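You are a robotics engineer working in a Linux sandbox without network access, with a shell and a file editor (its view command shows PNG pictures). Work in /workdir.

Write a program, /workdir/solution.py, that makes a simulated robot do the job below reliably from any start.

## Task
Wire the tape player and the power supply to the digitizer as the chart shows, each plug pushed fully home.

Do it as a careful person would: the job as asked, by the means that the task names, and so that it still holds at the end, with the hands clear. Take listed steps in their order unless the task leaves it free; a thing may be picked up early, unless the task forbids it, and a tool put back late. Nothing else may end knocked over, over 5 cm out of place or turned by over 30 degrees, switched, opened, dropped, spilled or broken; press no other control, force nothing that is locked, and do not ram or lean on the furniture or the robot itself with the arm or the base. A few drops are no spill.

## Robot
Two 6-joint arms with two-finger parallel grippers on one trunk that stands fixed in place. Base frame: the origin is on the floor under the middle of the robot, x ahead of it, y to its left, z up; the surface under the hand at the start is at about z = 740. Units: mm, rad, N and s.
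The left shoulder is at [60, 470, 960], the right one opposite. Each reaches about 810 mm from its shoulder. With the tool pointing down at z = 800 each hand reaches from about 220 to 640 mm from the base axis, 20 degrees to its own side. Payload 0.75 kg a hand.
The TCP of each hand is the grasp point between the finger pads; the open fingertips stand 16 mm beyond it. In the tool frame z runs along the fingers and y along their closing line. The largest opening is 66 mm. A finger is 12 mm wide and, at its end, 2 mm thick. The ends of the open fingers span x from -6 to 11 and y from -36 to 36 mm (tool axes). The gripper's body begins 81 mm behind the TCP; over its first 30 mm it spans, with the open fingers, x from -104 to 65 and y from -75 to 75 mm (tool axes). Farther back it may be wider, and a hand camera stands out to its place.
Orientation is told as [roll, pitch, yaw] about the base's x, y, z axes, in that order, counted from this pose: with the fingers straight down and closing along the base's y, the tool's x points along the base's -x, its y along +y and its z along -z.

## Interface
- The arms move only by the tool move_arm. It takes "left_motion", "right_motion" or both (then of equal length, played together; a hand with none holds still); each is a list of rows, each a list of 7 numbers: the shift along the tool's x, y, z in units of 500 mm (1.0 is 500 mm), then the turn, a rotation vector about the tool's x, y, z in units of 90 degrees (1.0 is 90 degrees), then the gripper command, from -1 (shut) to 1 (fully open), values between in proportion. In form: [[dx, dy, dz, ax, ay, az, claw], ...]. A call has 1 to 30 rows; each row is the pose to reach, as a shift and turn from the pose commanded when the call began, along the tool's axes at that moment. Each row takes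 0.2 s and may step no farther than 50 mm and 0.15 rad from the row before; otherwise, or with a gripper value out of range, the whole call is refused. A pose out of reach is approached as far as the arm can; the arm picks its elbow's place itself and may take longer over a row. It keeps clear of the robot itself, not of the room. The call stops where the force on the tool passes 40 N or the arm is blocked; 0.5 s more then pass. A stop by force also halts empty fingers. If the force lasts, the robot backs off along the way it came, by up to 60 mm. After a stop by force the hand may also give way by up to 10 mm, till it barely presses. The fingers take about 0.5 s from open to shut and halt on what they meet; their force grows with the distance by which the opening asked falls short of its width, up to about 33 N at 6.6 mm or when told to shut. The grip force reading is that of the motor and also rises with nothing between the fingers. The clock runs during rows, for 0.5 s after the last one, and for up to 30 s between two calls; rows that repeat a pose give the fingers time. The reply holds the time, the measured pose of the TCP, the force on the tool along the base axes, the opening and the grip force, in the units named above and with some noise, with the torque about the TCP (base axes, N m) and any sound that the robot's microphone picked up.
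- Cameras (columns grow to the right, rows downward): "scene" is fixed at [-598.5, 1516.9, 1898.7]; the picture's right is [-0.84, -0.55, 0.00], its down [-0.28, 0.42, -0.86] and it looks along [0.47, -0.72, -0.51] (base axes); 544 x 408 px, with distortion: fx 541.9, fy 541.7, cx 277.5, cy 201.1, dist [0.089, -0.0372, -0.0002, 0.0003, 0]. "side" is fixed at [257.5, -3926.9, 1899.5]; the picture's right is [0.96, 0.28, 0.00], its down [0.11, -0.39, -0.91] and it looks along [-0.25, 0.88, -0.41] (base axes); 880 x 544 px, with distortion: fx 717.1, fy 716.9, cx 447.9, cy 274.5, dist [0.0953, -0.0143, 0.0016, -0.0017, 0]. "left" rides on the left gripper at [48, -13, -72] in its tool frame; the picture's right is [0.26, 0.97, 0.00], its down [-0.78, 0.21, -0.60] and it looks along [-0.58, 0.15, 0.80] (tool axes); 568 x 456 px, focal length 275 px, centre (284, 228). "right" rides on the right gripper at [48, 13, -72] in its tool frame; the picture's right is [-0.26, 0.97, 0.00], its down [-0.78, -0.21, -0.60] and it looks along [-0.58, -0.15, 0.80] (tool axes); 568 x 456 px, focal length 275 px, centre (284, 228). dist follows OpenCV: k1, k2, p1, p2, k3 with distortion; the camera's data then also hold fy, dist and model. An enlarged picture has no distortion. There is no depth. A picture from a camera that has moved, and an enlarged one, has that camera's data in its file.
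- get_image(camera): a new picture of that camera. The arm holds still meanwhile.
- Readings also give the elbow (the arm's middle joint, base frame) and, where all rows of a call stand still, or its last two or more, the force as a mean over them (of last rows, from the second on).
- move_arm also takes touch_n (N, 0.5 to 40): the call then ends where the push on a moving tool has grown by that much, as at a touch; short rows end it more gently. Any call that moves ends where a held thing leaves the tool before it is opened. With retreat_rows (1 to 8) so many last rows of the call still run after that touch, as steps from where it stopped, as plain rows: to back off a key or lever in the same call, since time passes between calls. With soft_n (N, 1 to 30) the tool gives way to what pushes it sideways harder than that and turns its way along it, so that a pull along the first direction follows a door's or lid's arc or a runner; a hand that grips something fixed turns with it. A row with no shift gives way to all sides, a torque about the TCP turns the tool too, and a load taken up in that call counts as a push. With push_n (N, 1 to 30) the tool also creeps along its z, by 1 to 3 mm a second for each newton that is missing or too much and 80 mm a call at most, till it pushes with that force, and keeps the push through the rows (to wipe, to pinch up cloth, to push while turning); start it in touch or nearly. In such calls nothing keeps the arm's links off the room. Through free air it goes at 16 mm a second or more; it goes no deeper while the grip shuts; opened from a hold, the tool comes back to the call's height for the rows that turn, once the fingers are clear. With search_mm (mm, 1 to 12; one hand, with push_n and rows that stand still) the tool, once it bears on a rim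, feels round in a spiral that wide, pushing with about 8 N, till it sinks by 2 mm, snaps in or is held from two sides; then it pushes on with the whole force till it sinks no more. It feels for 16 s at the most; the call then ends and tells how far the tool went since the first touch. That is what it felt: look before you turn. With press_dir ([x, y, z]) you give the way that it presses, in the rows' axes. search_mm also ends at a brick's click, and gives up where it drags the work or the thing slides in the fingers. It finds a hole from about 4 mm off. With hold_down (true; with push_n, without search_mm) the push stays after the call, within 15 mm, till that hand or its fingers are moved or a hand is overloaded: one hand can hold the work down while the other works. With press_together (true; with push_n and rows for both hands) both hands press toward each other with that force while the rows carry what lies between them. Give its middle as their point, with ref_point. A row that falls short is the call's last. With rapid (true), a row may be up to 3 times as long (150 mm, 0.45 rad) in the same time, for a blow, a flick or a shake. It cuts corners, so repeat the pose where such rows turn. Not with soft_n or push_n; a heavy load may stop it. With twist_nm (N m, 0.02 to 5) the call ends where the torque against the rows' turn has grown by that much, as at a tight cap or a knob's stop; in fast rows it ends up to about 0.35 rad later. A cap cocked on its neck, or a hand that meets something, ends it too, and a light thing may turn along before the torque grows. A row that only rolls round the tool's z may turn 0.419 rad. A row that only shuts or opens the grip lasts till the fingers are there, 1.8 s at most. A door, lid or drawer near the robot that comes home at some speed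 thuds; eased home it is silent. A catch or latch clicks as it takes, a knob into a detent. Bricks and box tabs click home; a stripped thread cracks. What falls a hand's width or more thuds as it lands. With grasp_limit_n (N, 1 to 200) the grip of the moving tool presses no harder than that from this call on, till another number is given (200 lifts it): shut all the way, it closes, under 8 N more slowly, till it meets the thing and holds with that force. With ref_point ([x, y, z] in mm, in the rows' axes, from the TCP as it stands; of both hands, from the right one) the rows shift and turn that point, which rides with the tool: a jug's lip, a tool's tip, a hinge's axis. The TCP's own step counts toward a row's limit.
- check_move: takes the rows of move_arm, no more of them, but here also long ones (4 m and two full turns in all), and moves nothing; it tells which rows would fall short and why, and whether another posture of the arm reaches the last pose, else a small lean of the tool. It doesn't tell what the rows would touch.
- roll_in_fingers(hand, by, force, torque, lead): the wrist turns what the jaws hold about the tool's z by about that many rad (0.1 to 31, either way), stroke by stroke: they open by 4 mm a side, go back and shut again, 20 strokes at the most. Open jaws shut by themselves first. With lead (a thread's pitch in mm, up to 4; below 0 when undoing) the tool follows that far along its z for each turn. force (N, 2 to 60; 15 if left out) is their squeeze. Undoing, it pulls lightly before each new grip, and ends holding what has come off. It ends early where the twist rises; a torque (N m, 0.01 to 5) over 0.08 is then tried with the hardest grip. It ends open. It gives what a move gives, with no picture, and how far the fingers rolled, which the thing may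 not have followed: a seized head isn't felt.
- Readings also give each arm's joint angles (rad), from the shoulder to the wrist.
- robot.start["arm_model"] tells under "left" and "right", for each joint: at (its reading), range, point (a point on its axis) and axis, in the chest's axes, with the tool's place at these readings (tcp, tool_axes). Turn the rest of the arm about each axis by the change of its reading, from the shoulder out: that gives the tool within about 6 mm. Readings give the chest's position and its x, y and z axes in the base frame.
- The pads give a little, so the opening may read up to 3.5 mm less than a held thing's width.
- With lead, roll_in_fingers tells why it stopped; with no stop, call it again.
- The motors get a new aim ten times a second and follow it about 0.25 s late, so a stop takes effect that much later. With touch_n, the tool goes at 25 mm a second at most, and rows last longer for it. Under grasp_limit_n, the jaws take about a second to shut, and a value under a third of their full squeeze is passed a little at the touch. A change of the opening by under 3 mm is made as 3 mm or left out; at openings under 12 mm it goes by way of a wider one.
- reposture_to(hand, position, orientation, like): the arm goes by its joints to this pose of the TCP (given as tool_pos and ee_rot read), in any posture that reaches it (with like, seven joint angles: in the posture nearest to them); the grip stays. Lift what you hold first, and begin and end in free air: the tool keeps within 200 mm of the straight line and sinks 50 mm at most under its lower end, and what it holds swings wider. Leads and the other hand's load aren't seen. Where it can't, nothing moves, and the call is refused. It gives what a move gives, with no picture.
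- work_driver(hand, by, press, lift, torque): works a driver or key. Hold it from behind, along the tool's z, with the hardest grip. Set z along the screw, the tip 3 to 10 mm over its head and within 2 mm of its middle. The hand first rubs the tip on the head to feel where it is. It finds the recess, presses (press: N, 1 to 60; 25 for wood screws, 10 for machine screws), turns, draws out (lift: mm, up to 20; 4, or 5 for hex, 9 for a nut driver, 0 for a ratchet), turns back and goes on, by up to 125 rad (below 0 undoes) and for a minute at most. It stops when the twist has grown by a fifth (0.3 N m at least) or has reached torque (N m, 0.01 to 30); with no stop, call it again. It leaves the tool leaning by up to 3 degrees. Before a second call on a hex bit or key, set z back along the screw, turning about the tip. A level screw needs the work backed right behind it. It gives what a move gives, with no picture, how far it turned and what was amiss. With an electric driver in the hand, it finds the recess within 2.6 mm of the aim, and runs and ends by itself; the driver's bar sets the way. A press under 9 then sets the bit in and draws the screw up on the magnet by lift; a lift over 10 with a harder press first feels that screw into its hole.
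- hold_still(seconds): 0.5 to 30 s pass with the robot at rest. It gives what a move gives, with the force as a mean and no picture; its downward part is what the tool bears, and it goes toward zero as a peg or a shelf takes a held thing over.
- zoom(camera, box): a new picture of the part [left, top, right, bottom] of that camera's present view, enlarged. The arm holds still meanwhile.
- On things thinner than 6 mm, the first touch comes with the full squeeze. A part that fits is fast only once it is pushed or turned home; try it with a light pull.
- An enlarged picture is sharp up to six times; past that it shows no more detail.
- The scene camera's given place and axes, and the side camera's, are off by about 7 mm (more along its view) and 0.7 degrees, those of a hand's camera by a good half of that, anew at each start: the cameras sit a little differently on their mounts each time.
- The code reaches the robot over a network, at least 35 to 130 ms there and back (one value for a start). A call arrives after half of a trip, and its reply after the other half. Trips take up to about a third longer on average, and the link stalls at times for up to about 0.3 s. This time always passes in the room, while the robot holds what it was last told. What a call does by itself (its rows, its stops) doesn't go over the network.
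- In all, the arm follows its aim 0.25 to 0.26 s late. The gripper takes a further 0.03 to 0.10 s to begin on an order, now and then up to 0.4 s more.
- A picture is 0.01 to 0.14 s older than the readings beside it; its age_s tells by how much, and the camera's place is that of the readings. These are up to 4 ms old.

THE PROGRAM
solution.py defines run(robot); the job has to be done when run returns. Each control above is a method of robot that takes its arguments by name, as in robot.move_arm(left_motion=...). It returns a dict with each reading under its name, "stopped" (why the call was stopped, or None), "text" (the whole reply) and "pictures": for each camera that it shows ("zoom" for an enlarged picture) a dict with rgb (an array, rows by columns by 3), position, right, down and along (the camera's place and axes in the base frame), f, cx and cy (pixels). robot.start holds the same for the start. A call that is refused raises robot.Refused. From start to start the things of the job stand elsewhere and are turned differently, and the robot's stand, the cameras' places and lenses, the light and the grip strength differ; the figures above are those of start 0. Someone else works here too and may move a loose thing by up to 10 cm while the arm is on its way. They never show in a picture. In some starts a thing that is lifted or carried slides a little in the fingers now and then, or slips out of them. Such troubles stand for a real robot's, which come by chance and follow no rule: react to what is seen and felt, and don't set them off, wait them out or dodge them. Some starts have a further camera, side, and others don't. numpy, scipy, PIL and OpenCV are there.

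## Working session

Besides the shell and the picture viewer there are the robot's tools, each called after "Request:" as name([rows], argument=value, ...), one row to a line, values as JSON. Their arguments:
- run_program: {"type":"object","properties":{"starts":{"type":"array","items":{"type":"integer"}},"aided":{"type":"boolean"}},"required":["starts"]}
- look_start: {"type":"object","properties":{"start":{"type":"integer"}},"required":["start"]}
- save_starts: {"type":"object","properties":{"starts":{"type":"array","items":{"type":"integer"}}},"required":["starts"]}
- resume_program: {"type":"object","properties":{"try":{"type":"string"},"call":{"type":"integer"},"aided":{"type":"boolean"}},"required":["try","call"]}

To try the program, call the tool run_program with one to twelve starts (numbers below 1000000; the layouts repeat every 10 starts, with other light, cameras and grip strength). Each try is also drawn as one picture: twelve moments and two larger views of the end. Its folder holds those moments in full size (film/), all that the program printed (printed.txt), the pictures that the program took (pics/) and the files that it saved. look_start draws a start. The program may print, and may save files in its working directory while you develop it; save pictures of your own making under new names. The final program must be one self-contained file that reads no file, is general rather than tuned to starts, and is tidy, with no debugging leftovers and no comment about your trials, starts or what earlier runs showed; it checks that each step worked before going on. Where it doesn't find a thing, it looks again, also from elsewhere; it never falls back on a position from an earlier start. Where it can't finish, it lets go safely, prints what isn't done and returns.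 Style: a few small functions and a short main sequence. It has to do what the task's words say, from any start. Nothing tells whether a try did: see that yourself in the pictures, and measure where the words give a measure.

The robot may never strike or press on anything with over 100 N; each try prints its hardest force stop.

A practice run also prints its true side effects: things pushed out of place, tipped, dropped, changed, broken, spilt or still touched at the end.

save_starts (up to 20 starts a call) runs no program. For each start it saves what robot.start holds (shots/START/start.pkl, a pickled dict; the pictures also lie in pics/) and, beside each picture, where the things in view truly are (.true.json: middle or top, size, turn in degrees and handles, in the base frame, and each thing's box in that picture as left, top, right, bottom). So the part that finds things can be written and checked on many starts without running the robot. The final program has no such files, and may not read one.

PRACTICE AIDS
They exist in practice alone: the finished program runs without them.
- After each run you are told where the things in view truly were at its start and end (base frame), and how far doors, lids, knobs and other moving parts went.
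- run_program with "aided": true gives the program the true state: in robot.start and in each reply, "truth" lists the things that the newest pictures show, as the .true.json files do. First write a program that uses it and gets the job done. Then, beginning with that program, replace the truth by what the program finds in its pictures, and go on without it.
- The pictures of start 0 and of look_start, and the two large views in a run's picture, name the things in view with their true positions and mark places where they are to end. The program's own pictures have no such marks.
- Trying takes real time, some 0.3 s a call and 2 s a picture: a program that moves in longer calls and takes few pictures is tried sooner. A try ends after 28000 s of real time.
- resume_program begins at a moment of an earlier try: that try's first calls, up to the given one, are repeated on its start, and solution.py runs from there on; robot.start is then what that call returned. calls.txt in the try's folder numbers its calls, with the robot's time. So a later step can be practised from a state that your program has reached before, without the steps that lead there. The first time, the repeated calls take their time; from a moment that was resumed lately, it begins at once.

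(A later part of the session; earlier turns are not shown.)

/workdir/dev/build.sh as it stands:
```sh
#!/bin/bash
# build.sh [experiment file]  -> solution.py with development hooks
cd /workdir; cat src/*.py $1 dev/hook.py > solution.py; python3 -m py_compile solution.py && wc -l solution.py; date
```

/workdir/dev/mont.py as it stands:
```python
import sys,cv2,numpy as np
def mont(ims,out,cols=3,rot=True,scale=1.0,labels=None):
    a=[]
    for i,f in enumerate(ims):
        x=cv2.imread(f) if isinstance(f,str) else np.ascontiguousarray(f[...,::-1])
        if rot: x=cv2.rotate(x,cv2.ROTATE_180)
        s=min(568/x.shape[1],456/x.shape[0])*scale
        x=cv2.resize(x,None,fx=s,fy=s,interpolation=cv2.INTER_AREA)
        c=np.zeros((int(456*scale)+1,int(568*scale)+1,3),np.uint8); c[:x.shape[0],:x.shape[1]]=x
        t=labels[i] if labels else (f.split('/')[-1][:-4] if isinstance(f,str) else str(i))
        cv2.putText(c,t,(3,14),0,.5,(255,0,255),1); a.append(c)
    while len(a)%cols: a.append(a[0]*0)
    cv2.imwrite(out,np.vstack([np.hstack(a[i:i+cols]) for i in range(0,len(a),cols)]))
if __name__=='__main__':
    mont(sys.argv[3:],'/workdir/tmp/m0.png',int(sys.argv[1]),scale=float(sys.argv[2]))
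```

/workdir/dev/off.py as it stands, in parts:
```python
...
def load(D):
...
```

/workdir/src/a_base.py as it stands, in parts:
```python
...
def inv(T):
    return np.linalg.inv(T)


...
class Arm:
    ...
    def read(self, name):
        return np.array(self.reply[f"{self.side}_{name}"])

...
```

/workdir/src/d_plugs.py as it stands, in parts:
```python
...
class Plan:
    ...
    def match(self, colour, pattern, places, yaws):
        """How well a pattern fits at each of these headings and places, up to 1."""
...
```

```bash
cd /workdir; grep -l rapid tmp/*.py tmp/src_*/*.py dev/*.py; cat > dev/ang.py <<'E'
"ang.py RUNDIR from to: depth and angles (pitch,yaw) of plug relative to jack at each look"
exec(open('/workdir/dev/off.py').read())
D=sys.argv[1]; F=pickle.load(open(D+'/fits.pkl','rb')); a,b=int(sys.argv[2]),int(sys.argv[3])
N=[l for l in open(D+'/notes.txt').read().split('\n') if re.match(r'\[\d+\] (tip|push|JOB|heard|AGAIN)',l)]
out=''
for l in N:
    i=int(re.match(r'\[(\d+)',l)[1])
    if not a<=i<=b: continue
    k=l.split()[1]
    if k=='tip':
        f=[x for x in F if x[0]==i]
        R=inv(f[-1][1])@f[-2][1]; x=R[:3,0]; v=[float(x) for x in re.findall(r'-?\d+\.?\d*',l)][1:4]
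        out+=f' {v[0]:.1f}[{v[1]:.1f},{v[2]:.1f}|{np.degrees(x[1]):.1f},{np.degrees(x[2]):.1f}]'
    elif k=='push': out+=' P'+l.split()[2][:2]
    elif k=='heard': out+=' SNAP'
    else: out+='\n'+l[:50]+'\n'
print(out)
E
python3 dev/ang.py runs/033_start8 0 730;  python3 dev/ang.py runs/033_start9 0 730
```

```text
tmp/e11.py
tmp/e2.py

[91] JOB yellow [ 328.5 -322.4 745.2] right 24.0 d
 -13.9[0.2,1.3|0.2,-0.4] -2.8[1.0,1.7|-0.2,0.2] -2.5[0.1,0.1|0.1,-0.0] 3.0[-0.1,0.3|0.0,-0.1] 8.0[-0.2,0.2|0.1,0.1] SNAP P17 13.9[-0.2,0.4|0.8,1.1]
[137] JOB black [ 263. -320.8 745.2] right 16.0 po
 -15.0[-0.2,1.0|0.4,0.0] -2.3[-0.6,-0.2|0.6,0.2] 3.1[-0.2,-0.5|0.7,-0.6] 5.2[-0.2,-0.6|0.8,-0.2] SNAP P17 10.2[-0.1,-0.4|0.8,0.3]
[173] JOB black [381.9 -84.2 745.2] right 16.0 dig
 -14.1[0.9,-0.9|-0.3,0.0] -3.3[0.3,0.2|-0.2,0.2] 2.6[0.0,-0.4|-0.2,0.6] 4.6[-0.0,-0.5|0.1,0.6] SNAP P17 10.7[-0.0,-0.6|-0.1,1.9]
[204] JOB white [ 305.5 -154.7 745.2] right 24.0 N

[236] JOB red [ 210. -216.8 745.2] right 16.0 digi
 -13.2[-0.8,-2.4|-0.2,-0.4] -2.0[-0.4,0.3|-0.2,-0.2] 1.0[0.9,0.5|-0.3,-1.1] 3.0[0.0,-0.1|-0.4,-1.2] 7.8[0.0,-0.0|-0.6,-1.5] SNAP P17 13.6[0.1,-0.1|-0.5,-0.3]
[278] JOB white [ 426. -115. 745.2] right 24.0 Non

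[365] JOB white [ 263.3 -200.1 745.2] right 24.0 N

[394] JOB white [ 310.2 -148.9 745.2] right 24.0 d
 -12.8[0.6,1.2|-0.2,-0.2] -4.1[0.2,0.4|0.2,-0.1] 2.3[0.1,0.3|0.4,-0.1] 7.0[0.1,0.3|0.3,0.4] 7.7[0.1,0.4|0.2,1.0] P17 7.6[0.2,0.6|0.3,2.7] -1.6[0.5,0.3|0.4,2.8] -1.4[0.5,0.3|0.4,3.0] 2.6[0.1,0.2|0.5,2.7] 3.3[0.1,0.5|0.8,4.6] 3.2[0.1,0.6|1.0,6.0] 3.1[0.1,0.7|1.4,6.3] 3.3[0.1,0.7|1.7,6.0] P20 5.6[-0.3,-0.1|1.2,7.5] -4.4[0.3,-0.1|2.3,8.2] -4.7[0.3,0.2|2.6,8.7] 1.3[-0.1,0.1|2.7,10.6] 1.3[-0.0,0.2|2.6,11.4] 1.1[-0.0,0.2|2.4,12.7] 0.9[-0.1,0.2|2.4,14.2] 0.9[-0.0,0.3|2.4,15.1] -5.1[-0.7,1.2|-0.1,1.3] 0.6[-0.1,1.1|0.2,0.9] 0.7[0.0,1.0|0.4,0.8] 1.0[0.2,0.8|0.4,0.4] 1.3[0.2,0.7|0.6,0.2] 2.0[0.0,0.5|0.7,-0.9] -7.1[-0.3,1.0|-0.0,-0.4] -3.2[0.0,-1.3|0.0,-0.3] -0.3[-0.2,-1.2|0.4,0.0] 0.0[0.1,-0.6|0.5,-0.1] -0.0[-0.0,-0.8|0.8,1.6] -0.1[0.0,-0.7|1.0,2.3] 0.0[-0.0,-0.8|1.0,2.9] -6.1[-0.2,0.6|0.1,0.9] -3.1[1.4,0.2|0.2,0.1] -0.6[1.6,-0.2|0.2,-0.1] -0.1[1.4,-0.1|0.2,-0.5] -0.0[1.3,-0.1|0.3,-0.8] 0.0[1.2,0.0|0.3,-0.8] -0.1[1.2,0.2|0.3,-1.0] -6.0[1.9,0.1|0.4,0.6] -2.8[-1.2,-0.5|-0.3,0.3] -0.2[-0.7,-0.5|0.1,-0.4] 0.8[-0.4,0.6|0.4,-0.7] 1.0[-0.2,0.5|1.0,-1.5] 1.3[-0.1,0.6|1.8,-1.4] 6.5[0.1,0.6|2.5,-1.4] P20 8.4[-0.0,-0.1|2.2,0.2] -2.0[-1.3,-1.4|2.4,0.3] -2.1[-1.3,-1.2|2.4,0.6] -4.3[0.3,0.0|0.2,-0.3] 0.9[0.1,-0.1|0.3,-0.2] 0.9[0.3,-0.4|0.2,-0.3] 1.7[-0.1,0.4|-0.0,-0.4] 7.7[-0.1,-0.1|0.2,-0.4] P20 9.2[-0.2,-0.5|0.6,0.7] 6.2[-0.1,-0.4|-0.0,0.7] -4.9[1.4,0.2|-0.5,1.3] -5.2[1.5,0.4|-0.5,1.4] -4.6[0.5,-0.1|0.3,0.1] 1.6[0.1,0.0|0.2,-0.8] 7.3[-0.1,0.0|0.5,-0.9] P20 7.9[-0.0,-0.3|1.1,1.0] 7.7[-0.1,0.0|0.9,1.2] -2.2[-1.4,-1.2|0.9,1.6] -2.1[-1.4,-0.9|0.8,2.1] -3.2[0.6,-0.1|0.3,0.4] 0.8[0.7,0.8|0.5,0.1] 1.7[0.1,0.2|0.3,-0.6] 7.3[-0.1,0.2|0.5,-0.4]
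[572] AGAIN white digitizer right
 6.6[0.1,0.3|0.0,-1.4] 7.2[0.0,0.1|-0.2,-1.2] P17 9.3[-0.0,0.2|-0.2,1.0] -2.6[0.6,0.6|0.1,1.2] -2.4[0.6,0.8|0.1,1.7] 1.2[0.2,0.2|-0.4,0.5] 2.1[0.1,0.3|-0.5,0.2] 6.6[-0.0,0.3|-0.4,0.2] 7.8[0.0,0.3|-0.5,0.3] P17 8.7[-0.1,0.3|0.1,1.5] -0.9[0.9,0.5|0.4,2.0] -0.7[0.9,0.5|0.4,2.3] -3.4[0.4,0.4|-0.0,0.1] 2.3[0.0,0.4|-0.1,-1.2] 6.9[-0.0,0.3|-0.3,-1.3] 7.7[-0.0,0.3|-0.2,-1.3] SNAP P20 13.9[0.1,0.1|1.3,0.8]
[621] JOB red [590.2 185.1 748.9] left 24.0 None

[647] JOB red [522.9 -51.5 745.2] left 33.0 None

[670] JOB red [ 318.7 -145.5 747.8] right 16.0 tap
 -11.5[-1.3,-3.1|-0.2,-0.1] -4.0[0.3,-0.0|0.0,-0.2] 1.2[0.4,-0.7|-0.1,-0.5] 0.9[0.4,-0.5|-0.3,-0.6] 0.8[0.6,-0.3|-0.2,-0.5] 0.6[0.7,-0.2|-0.4,-0.7] 0.3[0.9,-0.5|-0.3,-0.5] -4.6[-0.5,-1.8|-0.2,0.2] -3.3[0.2,0.5|-0.3,0.4] 1.7[-0.2,0.4|-0.8,0.9] 7.3[-0.5,0.6|-1.1,0.9] P17 9.1[-0.6,0.6|-2.1,1.8]
[717] AGAIN red tape player right
 9.1[-0.1,-0.0|-0.5,-1.1] P17 9.4[-0.2,0.1|-0.8,-1.4]

[83] JOB white [ 385.8 -215.2 748.7] right 24.0 di
 -14.4[-1.0,-1.0|-0.1,-0.2] -2.9[-1.2,-0.0|0.0,0.2] -3.0[-0.3,0.7|0.2,0.3] 3.2[0.0,0.3|-0.1,-0.1] 6.9[-0.1,0.3|-0.1,-0.2] 8.2[0.0,0.2|-0.3,-0.9]
[122] AGAIN white digitizer right
 7.8[-0.0,0.2|0.0,-0.2] P17 11.5[-0.0,0.3|0.3,0.1] SNAP P20 13.5[-0.1,0.2|-0.1,-0.1]
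[151] JOB white [353.4 270.1 748.7] left 24.0 tape
 -12.2[1.2,-2.1|0.2,-0.9] -3.0[0.0,-0.8|-0.2,0.3] 3.1[0.5,-0.6|-0.2,0.5] 4.6[0.2,-0.6|-0.3,0.4] 7.6[-0.0,-0.6|-0.6,-0.3] P17 10.1[-0.1,-0.6|-1.0,-0.2] SNAP P20 14.0[0.1,-0.4|-0.8,-0.1]
[185] JOB red [ 293.8 -238.7 748.7] right 24.0 dig
 -14.4[-1.0,-2.3|0.2,-0.5] -3.4[0.0,-0.3|-0.1,-0.1] 3.7[0.0,-0.0|-0.2,-0.4] 6.4[-0.1,0.1|0.0,-1.0] 8.8[0.0,-0.1|0.2,-1.2] SNAP P17 13.6[0.1,-0.2|0.7,-0.8]
[230] JOB black [ 390. -309.2 748.7] right 24.0 po
 -14.9[-0.1,-0.9|0.2,-0.1] -2.8[0.1,-0.1|0.4,-0.2] 2.0[0.1,0.0|0.4,-0.8] 4.0[-0.0,-0.1|0.3,-0.7] 4.9[0.1,-0.0|0.5,-0.4] SNAP P17 9.6[0.2,0.1|0.9,0.3]
[267] JOB black [428.1 6.8 748.7] right 16.0 digit

[290] JOB black [ 397. -145.9 748.7] right 24.0 di
 -14.2[0.0,-1.0|-0.3,-0.5] -2.7[-0.2,0.4|0.1,0.1] 2.9[-0.0,-0.0|0.1,-0.7] 5.1[-0.1,-0.5|0.1,-1.5] P17 6.7[-0.4,-0.4|-0.1,-1.3] P20 7.0[-0.4,-0.4|-1.0,-1.7] P20 9.8[-0.8,-0.9|-1.6,-1.8]
[333] JOB red [336.9 322.9 748.7] left 24.0 tape p

[347] JOB red [330. 248.6 748.7] left 24.0 tape pl
 -14.1[1.1,-1.0|-0.6,-0.1] -3.7[0.4,0.5|0.4,-0.9] 3.6[0.3,0.0|0.5,-0.4] 5.3[0.3,0.1|0.7,-0.6] 7.8[0.0,0.3|0.7,-1.2] P17 9.6[-0.0,0.2|1.0,-1.7] SNAP P20 14.0[0.0,0.1|0.4,-0.9]
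[381] JOB yellow [386.2 -29.8 748.7] left 24.0 dig
 -3.4[10.2,-5.3|0.8,0.1] -0.0[2.9,-1.4|0.1,0.2] 2.6[0.5,0.5|-1.2,-1.8] 0.8[1.7,-0.4|-0.7,-1.8] -0.2[3.4,-2.3|0.9,-0.7] 0.2[1.4,0.7|-0.1,-0.7]
[445] JOB yellow [419. 307.2 748.7] left 24.0 tape
 -10.6[-0.8,-0.1|0.0,-0.1] -2.7[-0.7,-0.1|-0.4,0.5] 3.2[0.0,0.1|-0.8,0.8] 4.5[-0.0,0.0|-0.6,-0.3] 7.9[-0.0,0.1|-1.1,0.0] P17 9.9[-0.1,0.1|-1.3,0.1] SNAP P20 14.1[-0.2,0.0|-1.6,0.2]
[489] JOB yellow [ 385.6 -114.6 748.7] right 24.0 

[555] JOB yellow [321. -33.1 748.7] right 24.0 dig

[592] JOB yellow [372. 16. 752.6] right 24.0 digit
 -13.2[-0.4,-2.2|0.0,-0.4] -3.3[0.5,0.0|-0.1,0.1] 3.1[-0.0,0.4|0.0,0.1] 7.0[-0.1,0.2|0.1,0.3] 8.2[-0.1,0.3|0.2,0.5]
[625] AGAIN yellow digitizer left
 8.3[0.3,-0.0|0.6,-0.2] SNAP P17 14.1[0.4,-0.3|0.3,-1.8]
[654] AGAIN white tape player left
 11.1[1.3,-4.7|1.3,-5.9] P17 14.3[1.2,-4.7|1.4,-5.8]
```

```bash
cd /workdir; cat tmp/e11.py; cat tmp/e17.py; cat dev/resume.py; for r in 021 022 023 024 025 026 027 028 029 030 031 032; do echo == $r $(ls -d runs/${r}_*) $(grep -c rapid runs/${r}_*/solution.py 2>/dev/null); done; ls runs/030_start8
```

```text
def true_state(arm, plug):
    tr = [t for t in arm.reply.get("truth", []) if t["name"] == plug.colour + " plug"]
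    return min(tr, key=lambda t: np.linalg.norm(t["centre"] - arm.tool()[:3, 3]))["tilt"] - 90 if tr else None


class Ins(Insertion):
    def push(self, shift, *steps, **options):
        R, point = self.jack[:3, :3], carry(self.held, np.array([3, 0, 0]))
        return self.arm.send([self.arm.lead(R @ shift * max(part, .001), R @ (p, 0, -d), point) for part, p, d in steps], **options)

    def enter(self, depth):
        if not self.line_up((0, 0)): return False
        for k in range(5):
            x, y, z = self.tip()
            if x > depth - 1.2: return True
            self.push((depth - x, -y, -z) if x < -1.2 or x > 2 else (1.2, -y, -z), (0, 0, 0), (0, 0, 0), (.5, 1, 0), (1, 2, 0), (1, 2, 0))
            self.look()
        return self.tip()[0] > 2


def experiment(cell, arm, held):
    box, plug, roll = cell.boxes[BOX], Plug(COLOUR, None), ROLL * DEG
    ins = Ins(arm, plug, held, box, roll)
    def regrip():
        depth = min(ins.tip()[0], plug.pin - 1.5)
        arm.grip(20)
        ins.held = hold(PITCH * DEG) @ pose((-FORWARD, 0, 0))
        arm.settle(ins.tool_for(depth), PAD, .8, 4)
        arm.grip(0)
        ins.held = look_in_hand(arm, plug, ins.held)
        ins.look(True)
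    def out():
        for force in (4, 8, 11, 14, 17, 20):
            ins.push((-1, 0, 0), *[(1, -force, -2)] * 3)
            if ins.tip()[0] < plug.pin - 7: break
        if ins.tip()[0] > -3: ins.push((-ins.tip()[0] - 5, 0, 0), *[(1, -2, 0)] * 3)
        arm.glide(ins.tool_for(-6), stride=4)
        ins.held = look_in_hand(arm, plug, ins.held)
        box.find_in(arm.look_at(box.jack(plug.colour)[:3, 3], 1.2).hide([carry(arm.tool() @ ins.held, plug.hull())]))
        ins.jack = box.jack(plug.colour)
    ins.enter(4)
    for _ in range(2): ins.push((2, 0, 0), *[(1, 6, 0)] * 3)
    ins.look(True); regrip(); out()
    for start, D, P, brake in TRIALS:
        note("TRIAL", start, D, P, brake)
        if not ins.enter(start): continue
        box.shoved, heard, res = 0, len(arm.heard), [f"{ins.tip()[0]:.1f}"]
        for again in range(2):
            x = max(1, plug.pin - 2.5 - ins.tip()[0])
            ins.push((x, 0, -.3), (0, 0, D), (0, 0, D), (1, P, D), (1, brake, D), (1, 4, D / 2), (1, 4, 0), rapid=True)
            ins.look(True); res.append(f"{ins.tip()[0]:.1f}/{box.shoved:.1f}/{true_state(arm, plug)}")
            if "snap" in arm.heard[heard:] or box.shoved > 8: break
        note("result", "snap" in arm.heard[heard:], *res)
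        regrip(); out()


def true_state(arm, plug):
    tr = [t for t in arm.reply.get("truth", []) if t["name"] == plug.colour + " plug"]
    return min(tr, key=lambda t: np.linalg.norm(t["centre"] - arm.tool()[:3, 3]))["tilt"] - 90 if tr else None


def experiment(cell, arm, held):
    box, plug, roll = cell.boxes[BOX], Plug(COLOUR, None), ROLL * DEG
    ins = Insertion(arm, plug, held, box, roll)
    def regrip(new):
        depth = min(ins.tip()[0], plug.pin - .5)
        arm.glide(arm.tool())
        arm.grip(22)
        ins.held = new
        arm.settle(ins.tool_for(depth), PAD, .8, 4)
        arm.grip(0)
        ins.held = look_in_hand(arm, plug, ins.held)
        ins.look(True)
    def out():
        if box.shoved > 3 and ins.tip()[0] > 13: ins.draw_back(box.shoved); ins.look(True)
        for force in (5, 11, 14, 17, 20):
            ins.push((-1, 0, 0), [(-force, -2)] * 4)
            if ins.tip()[0] < plug.pin - 7: break
        if ins.tip()[0] > -3: ins.push((-ins.tip()[0] - 5, 0, 0), [(-2, 0)] * 5)
        ins.look(True)
        arm.glide(ins.tool_for(-6), stride=4)
        ins.held = look_in_hand(arm, plug, ins.held)
    for k, (forward, rows) in enumerate(TRIALS):
        note("TRIAL", forward, rows)
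        if not ins.enter(): continue
        heard, shoved = len(arm.heard), box.shoved
        ins.push((2, 0, -.8), [(2, 0)] + rows + [(6, 2), (4, 0), (4, 0)])
        ins.look(True)
        note("result", "snap" in arm.heard[heard:], ins.tip()[0], box.shoved - shoved, true_state(arm, plug))
        if ins.tip()[0] > 13 or true_state(arm, plug) > 1 or TRIALS[min(k + 1, len(TRIALS) - 1)][0] != forward:
            regrip(hold(24 * DEG) @ pose((-TRIALS[min(k + 1, len(TRIALS) - 1)][0], 0, 0)))
        out()
def flat(D, P=17): return [(4, D / 2), (7, D), (12, D), (P, D), (P, D)]
def sweep(a, b, P, Q): return [(4, a / 2), (8, a)] + list(zip(np.linspace(P, Q, 6).round(1).tolist(), np.linspace(a, b, 6).round(1).tolist()))
"resume.py RUN i exp.py : solution.py that restores the state at call i (a picture) and runs experiment(cell, arm, held)"
import sys,pickle,base64,glob,zlib,os
D,i,exp=f'/workdir/runs/{sys.argv[1]}',int(sys.argv[2]),sys.argv[3]
log=pickle.load(open(D+'/log.pkl','rb')); fits=[f for f in pickle.load(open(D+'/fits.pkl','rb')) if f[0]==i]
start={k:v for k,v in log[0][2].items() if k not in('truth','text')}
start['pictures']={n:{k:v for k,v in p.items() if k!='rgb'} for n,p in start['pictures'].items()}
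last={k:v for k,v in [e[2] for e in log[:i+1] if 'left_tool_pos' in e[2]][-1].items() if k not in('truth','pictures')}
rows={s:[e[1][s+'_motion'][-1][6] for e in log[:i+1] if s+'_motion' in e[1]] for s in('left','right')}
st=dict(log[i][3],start=start,last=last,side=log[i][1].get('camera'),rel=fits[0][1] if fits else None,open=[(r[-1]+1)*33 if r else 66 for r in rows.values()])
blob=base64.b64encode(zlib.compress(pickle.dumps(st))).decode()
open('/workdir/tmp/exp_build.py','w').write(open(exp).read()+f'''

def run(robot):
    import pickle, base64, zlib
    st = pickle.loads(zlib.decompress(base64.b64decode("{blob}")))
    robot.start = st["start"]; _LOG[0] = ("start", {{}}, st["start"])
    cell = Cell(robot)
    for k, (a, (o, m, aim), w) in enumerate(zip(cell.arms, st["arms"], st["open"])):
        a.offset, a.mount, a.stand, a.aim, a.reply, a.opening = o, m, st["stand"], aim, st["last"], round(w)
        if "sag" in st: a.sag = st["sag"][k]
    for b, f, fl in zip(cell.boxes, st["boxes"], st["filled"]): b.frame, b.filled = f, set(fl)
    cell.table = st["table"]
    for c, f, cr in st["plugs"]: cell.plugs.append(Plug(c, f)); cell.plugs[-1].crowded, cell.plugs[-1].covered = cr
    arm = cell.arms[st["side"] == "right"]
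    experiment(cell, arm, None if st["rel"] is None else arm.mount @ st["rel"])
''')
os.system('/workdir/dev/build.sh /workdir/tmp/exp_build.py')
== 021 runs/021_start8 1
== 022 runs/022_start8 0
== 023 runs/023_start8 0
== 024 runs/024_start8 0
== 025 runs/025_start8 0
== 026 runs/026_start8 0
== 027 runs/027_start8 1
== 028 runs/028_start8 0
== 029 runs/029_start8 0
== 030 runs/030_start8 0
== 031 runs/031_start8 0
== 032 runs/032_start8 0
calls.txt
film
film.png
fits.pkl
log.pkl
notes.txt
pics
printed.txt
solution.py
```

```bash
cd /workdir; for r in 023 024 025 026 027 028 029 030 031 032; do echo == $r; python3 - <<E
import re,glob
t=open(glob.glob('runs/${r}_*')[0]+'/notes.txt').read().split('\n')
o=''
for l in t:
    m=re.match(r'\[(\d+)\] (\S+)(.*)',l)
    if not m: continue
    k,r=m[2],m[3]; v=re.findall(r'-?\d+\.?\d*',r)
    if k=='TRIAL': o+='\n'+r[:60]+':'
    elif k=='heard': o+=' SNAP'
    elif k=='push': o+=' P('+','.join(v[:3])+')'
    elif k=='tip' and o.endswith(')'): o+=f'->{v[0]}<{v[5]}>'
print(o[:1300])
E
done
```

```text
== 023

 2 1 17 5:
 3 1.5 17 7:
 0 1 17 5: SNAP SNAP
 3 1.5 20 9:
 2 1 17 3:
 3 1.5 20 7:
 0 1 20 7:
 3 1.5 20 5:
== 024

 0 0 7 0:
 0 0.5 17 6: SNAP SNAP
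 2 1 19 8:
 0 0.5 19 8:
 2 1 21 11:
 2 0.5 17 5:
 0 0.5 22 11:
 2 0.5 19 6: SNAP SNAP
== 025

 0 10 0 [7, 8, 9, 10]:
 0 10 6 [10, 12, 14, 16]:
 0 10 10 [12, 14, 16, 18]:
 9 10 7 [10, 12, 14, 16]:
 9 10 10 [12, 14, 16, 18]:
 9 10 13 [14, 16, 18, 20]:
== 026

 0 50 18 8 -2:
== 027

 3.5 5 20 4:
 3.5 7 24 4:
 3.5 5 28 -4:
 3.5 7 32 -4:
 3.5 6 24 4:
 3.5 6 28 0:
 3.5 8 28 0:
== 028

 9.5 0 0:
 9.5 0 0:
 9.5 3 0:
 8.5 0 0:
== 029

 55 9 17: SNAP SNAP
 55 12 19:
 62 9 17:
 62 12 19:
 45 9 17:
 55 7 17:
== 030

 0: SNAP P(16.0,6,15.58)->14.<1.6> SNAP
 0: SNAP P(16.0,6,23.53)->13.7<10.>
 0:
 6:
 6:
 6:
== 031

 0: SNAP P(16.0,6,21.98)->13.9<8.6>
 0: SNAP P(16.0,6,20.83)->10.1<10.6> P(16.0,5,21.04)->9.1<11.7> P(16.0,6,19.89)->7.3<12.1> P(16.0,4,24.3)->8.2<16.2>
== 032

 0 [(4, 1.0), (7, 2), (12, 2), (17, 2), (17, 2)]: SNAP SNAP
 0 [(4, 2.0), (7, 4), (12, 4), (17, 4), (17, 4)]: SNAP SNAP
 0 [(4, 1.5), (7, 3), (12, 3), (17, 3), (17, 3)]: SNAP SNAP
 0 [(4, 2.5), (7, 5), (12, 5), (17, 5), (17, 5)]:
 0 [(4, 0.5), (8, 1), (13.0, 1.0), (14.2, 2.0), (15.4, 3.0),:
 0 [(4, 0.5), (8, 1), (13.0, 1.0), (14.2, 2.0), (15.4, 3.0),:
 7 [(4, 2.0), (7, 4), (12, 4), (17, 4), (17, 4)]:
 7 [(4, 2.5), (7, 5), (12, 5), (17, 5), (17, 5)]:
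 7 [(4, 1.0), (8, 2), (14.0, 2.0), (15.2, 3.0), (16.4, 4.0),:
 7 [(4, 1.0), (8, 2), (14.0, 2.0), (15.2, 3.0), (16.4, 4.0),: SNAP
```

```bash
cd /workdir; for r in 029 030 031 032; do echo == $r; grep -E "back|result|heard" runs/${r}_*/notes.txt | cut -c1-80 | tr '\n' ';' | cut -c1-1500; echo; done; grep -A22 "def draw_back" runs/032_start8/solution.py; cat runs/032_start8/printed.txt | head
```

```text
== 029
[30] result regrip True [ 0.3 0.2 -0.4 0. -0. -1. ] 0;[31] heard snap;[32] result True 8.7 1:14.8/0.3/1;[38] result regrip True [0.5 0.4 0.5 0. 0.1 0.4] 0;[41] heard pop;[58] result regrip True [-0.3 0.2 0.8 0. -1.3 -1.2] 2;[62] result False 7.6 1:8.5/2.0/3 1:8.5/2.3/3;[71] result regrip True [ 0.3 0.6 1.2 -0. -0.2 1.1] 2;[97] result regrip False [ 0. 0. 0. 0. -0. 0.] 2;[99] result False 6.9 0:9.3/0.0/2;[108] result regrip True [-0.4 -0.1 0. -0. -0.3 -1.2] 1;[135] result regrip True [ 0.7 -0.4 -0.4 -0. -0.1 -1.9] 2;[139] result False 9.1 1:11.2/0.1/4 1:12.4/0.2/5;[148] result regrip True [-3.8 -0. -0.6 -0. -1. -1. ] 1;[177] result regrip True [ 0.4 -0.1 0.8 0. -0.4 -1.8] 0;[181] result False 8.8 1:8.5/0.4/4 1:8.4/0.5/4;[187] result regrip True [-0.7 0.4 -0.1 -0. -1.2 0.3] 2;[217] result regrip True [-0.5 0.2 -0.2 0. -1.2 -0.4] 1;[221] result False 8.5 1:10.5/-0.1/2 1:10.9/0.1/2;[228] result regrip True [-0.2 -0.1 0.4 0. -1. -0.8] 0;

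== 030
[16] heard snap;[17] result True 1.63;[29] heard pop;[49] heard snap;[50] result True 9.95;[60] back 9.74 7;

== 031
[15] heard snap;[16] result True 8.62;[28] back 8.49 9;[45] heard pop;[61] back 10.63 5;[71] back 11.71 5;[81] back 12.15 5;[93] back 16.23 5;[94] result False 49.96;Traceback (most recent call last):;

== 032
[11] heard snap;[12] result True 14.1 3.98 1;[23] back 3.94 9;[26] heard pop;[39] heard snap;[40] result True 14.1 1.1 0;[52] back 3.43 9;[55] heard pop;[70] heard snap;[71] result True 14.21 1.04 1;[81] back 3.76 11;[84] heard pop;[99] result False 8.36 -0.11 2;[123] result False 9.64 2.75 1;[143] result False 8.21 0.05 2;[168] result False 8.71 -0.32 2;[194] result False 8.34 0.75 3;[216] result False 9.21 0.42 2;[241] heard snap;[242] result True 14.17 0.19 2;[250] back 9.93 9;

    def draw_back(self, distance):
        """Pull at the plug, lifting a little, so that a light box that clings to it comes back this far."""
        goal = self.tip()[0] - distance
        for pull in range(3, 14, 2):
            if self.tip()[0] < goal + 2:
                break
            self.push((goal - self.tip()[0], 0, 0), [(0, 0)] + [(-pull, -2)] * 3 + [(0, 0)] * 2)
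        note("back", distance, pull)

    def go_home(self, leans):
        """Push in strokes, harder while nothing gives, till the plug is heard to snap or seen to be home.

        Leaning on the plug keeps a light box from sliding; if it slides all the same, it is drawn back.
        """
        push, heard = FIRST_PUSH, len(self.arm.heard)
        for lean in leans:
            shoved, forward = self.box.shoved, max(1, self.plug.pin - 3.5 - self.tip()[0])
            self.push((forward, 0, 0), [(2, 0), (4, lean / 2), (7, lean), (4 + push / 2, lean), (push, lean),
                                        (push, lean), (6, lean / 2), (4, 0), (4, 0)])
            note("push", push, lean, self.tip()[0], self.tip()[1:])
            seen = self.look(inside=True)
            if "snap" in self.arm.heard[heard:] or seen and self.tip()[0] > self.plug.pin - 1:
                return True
```

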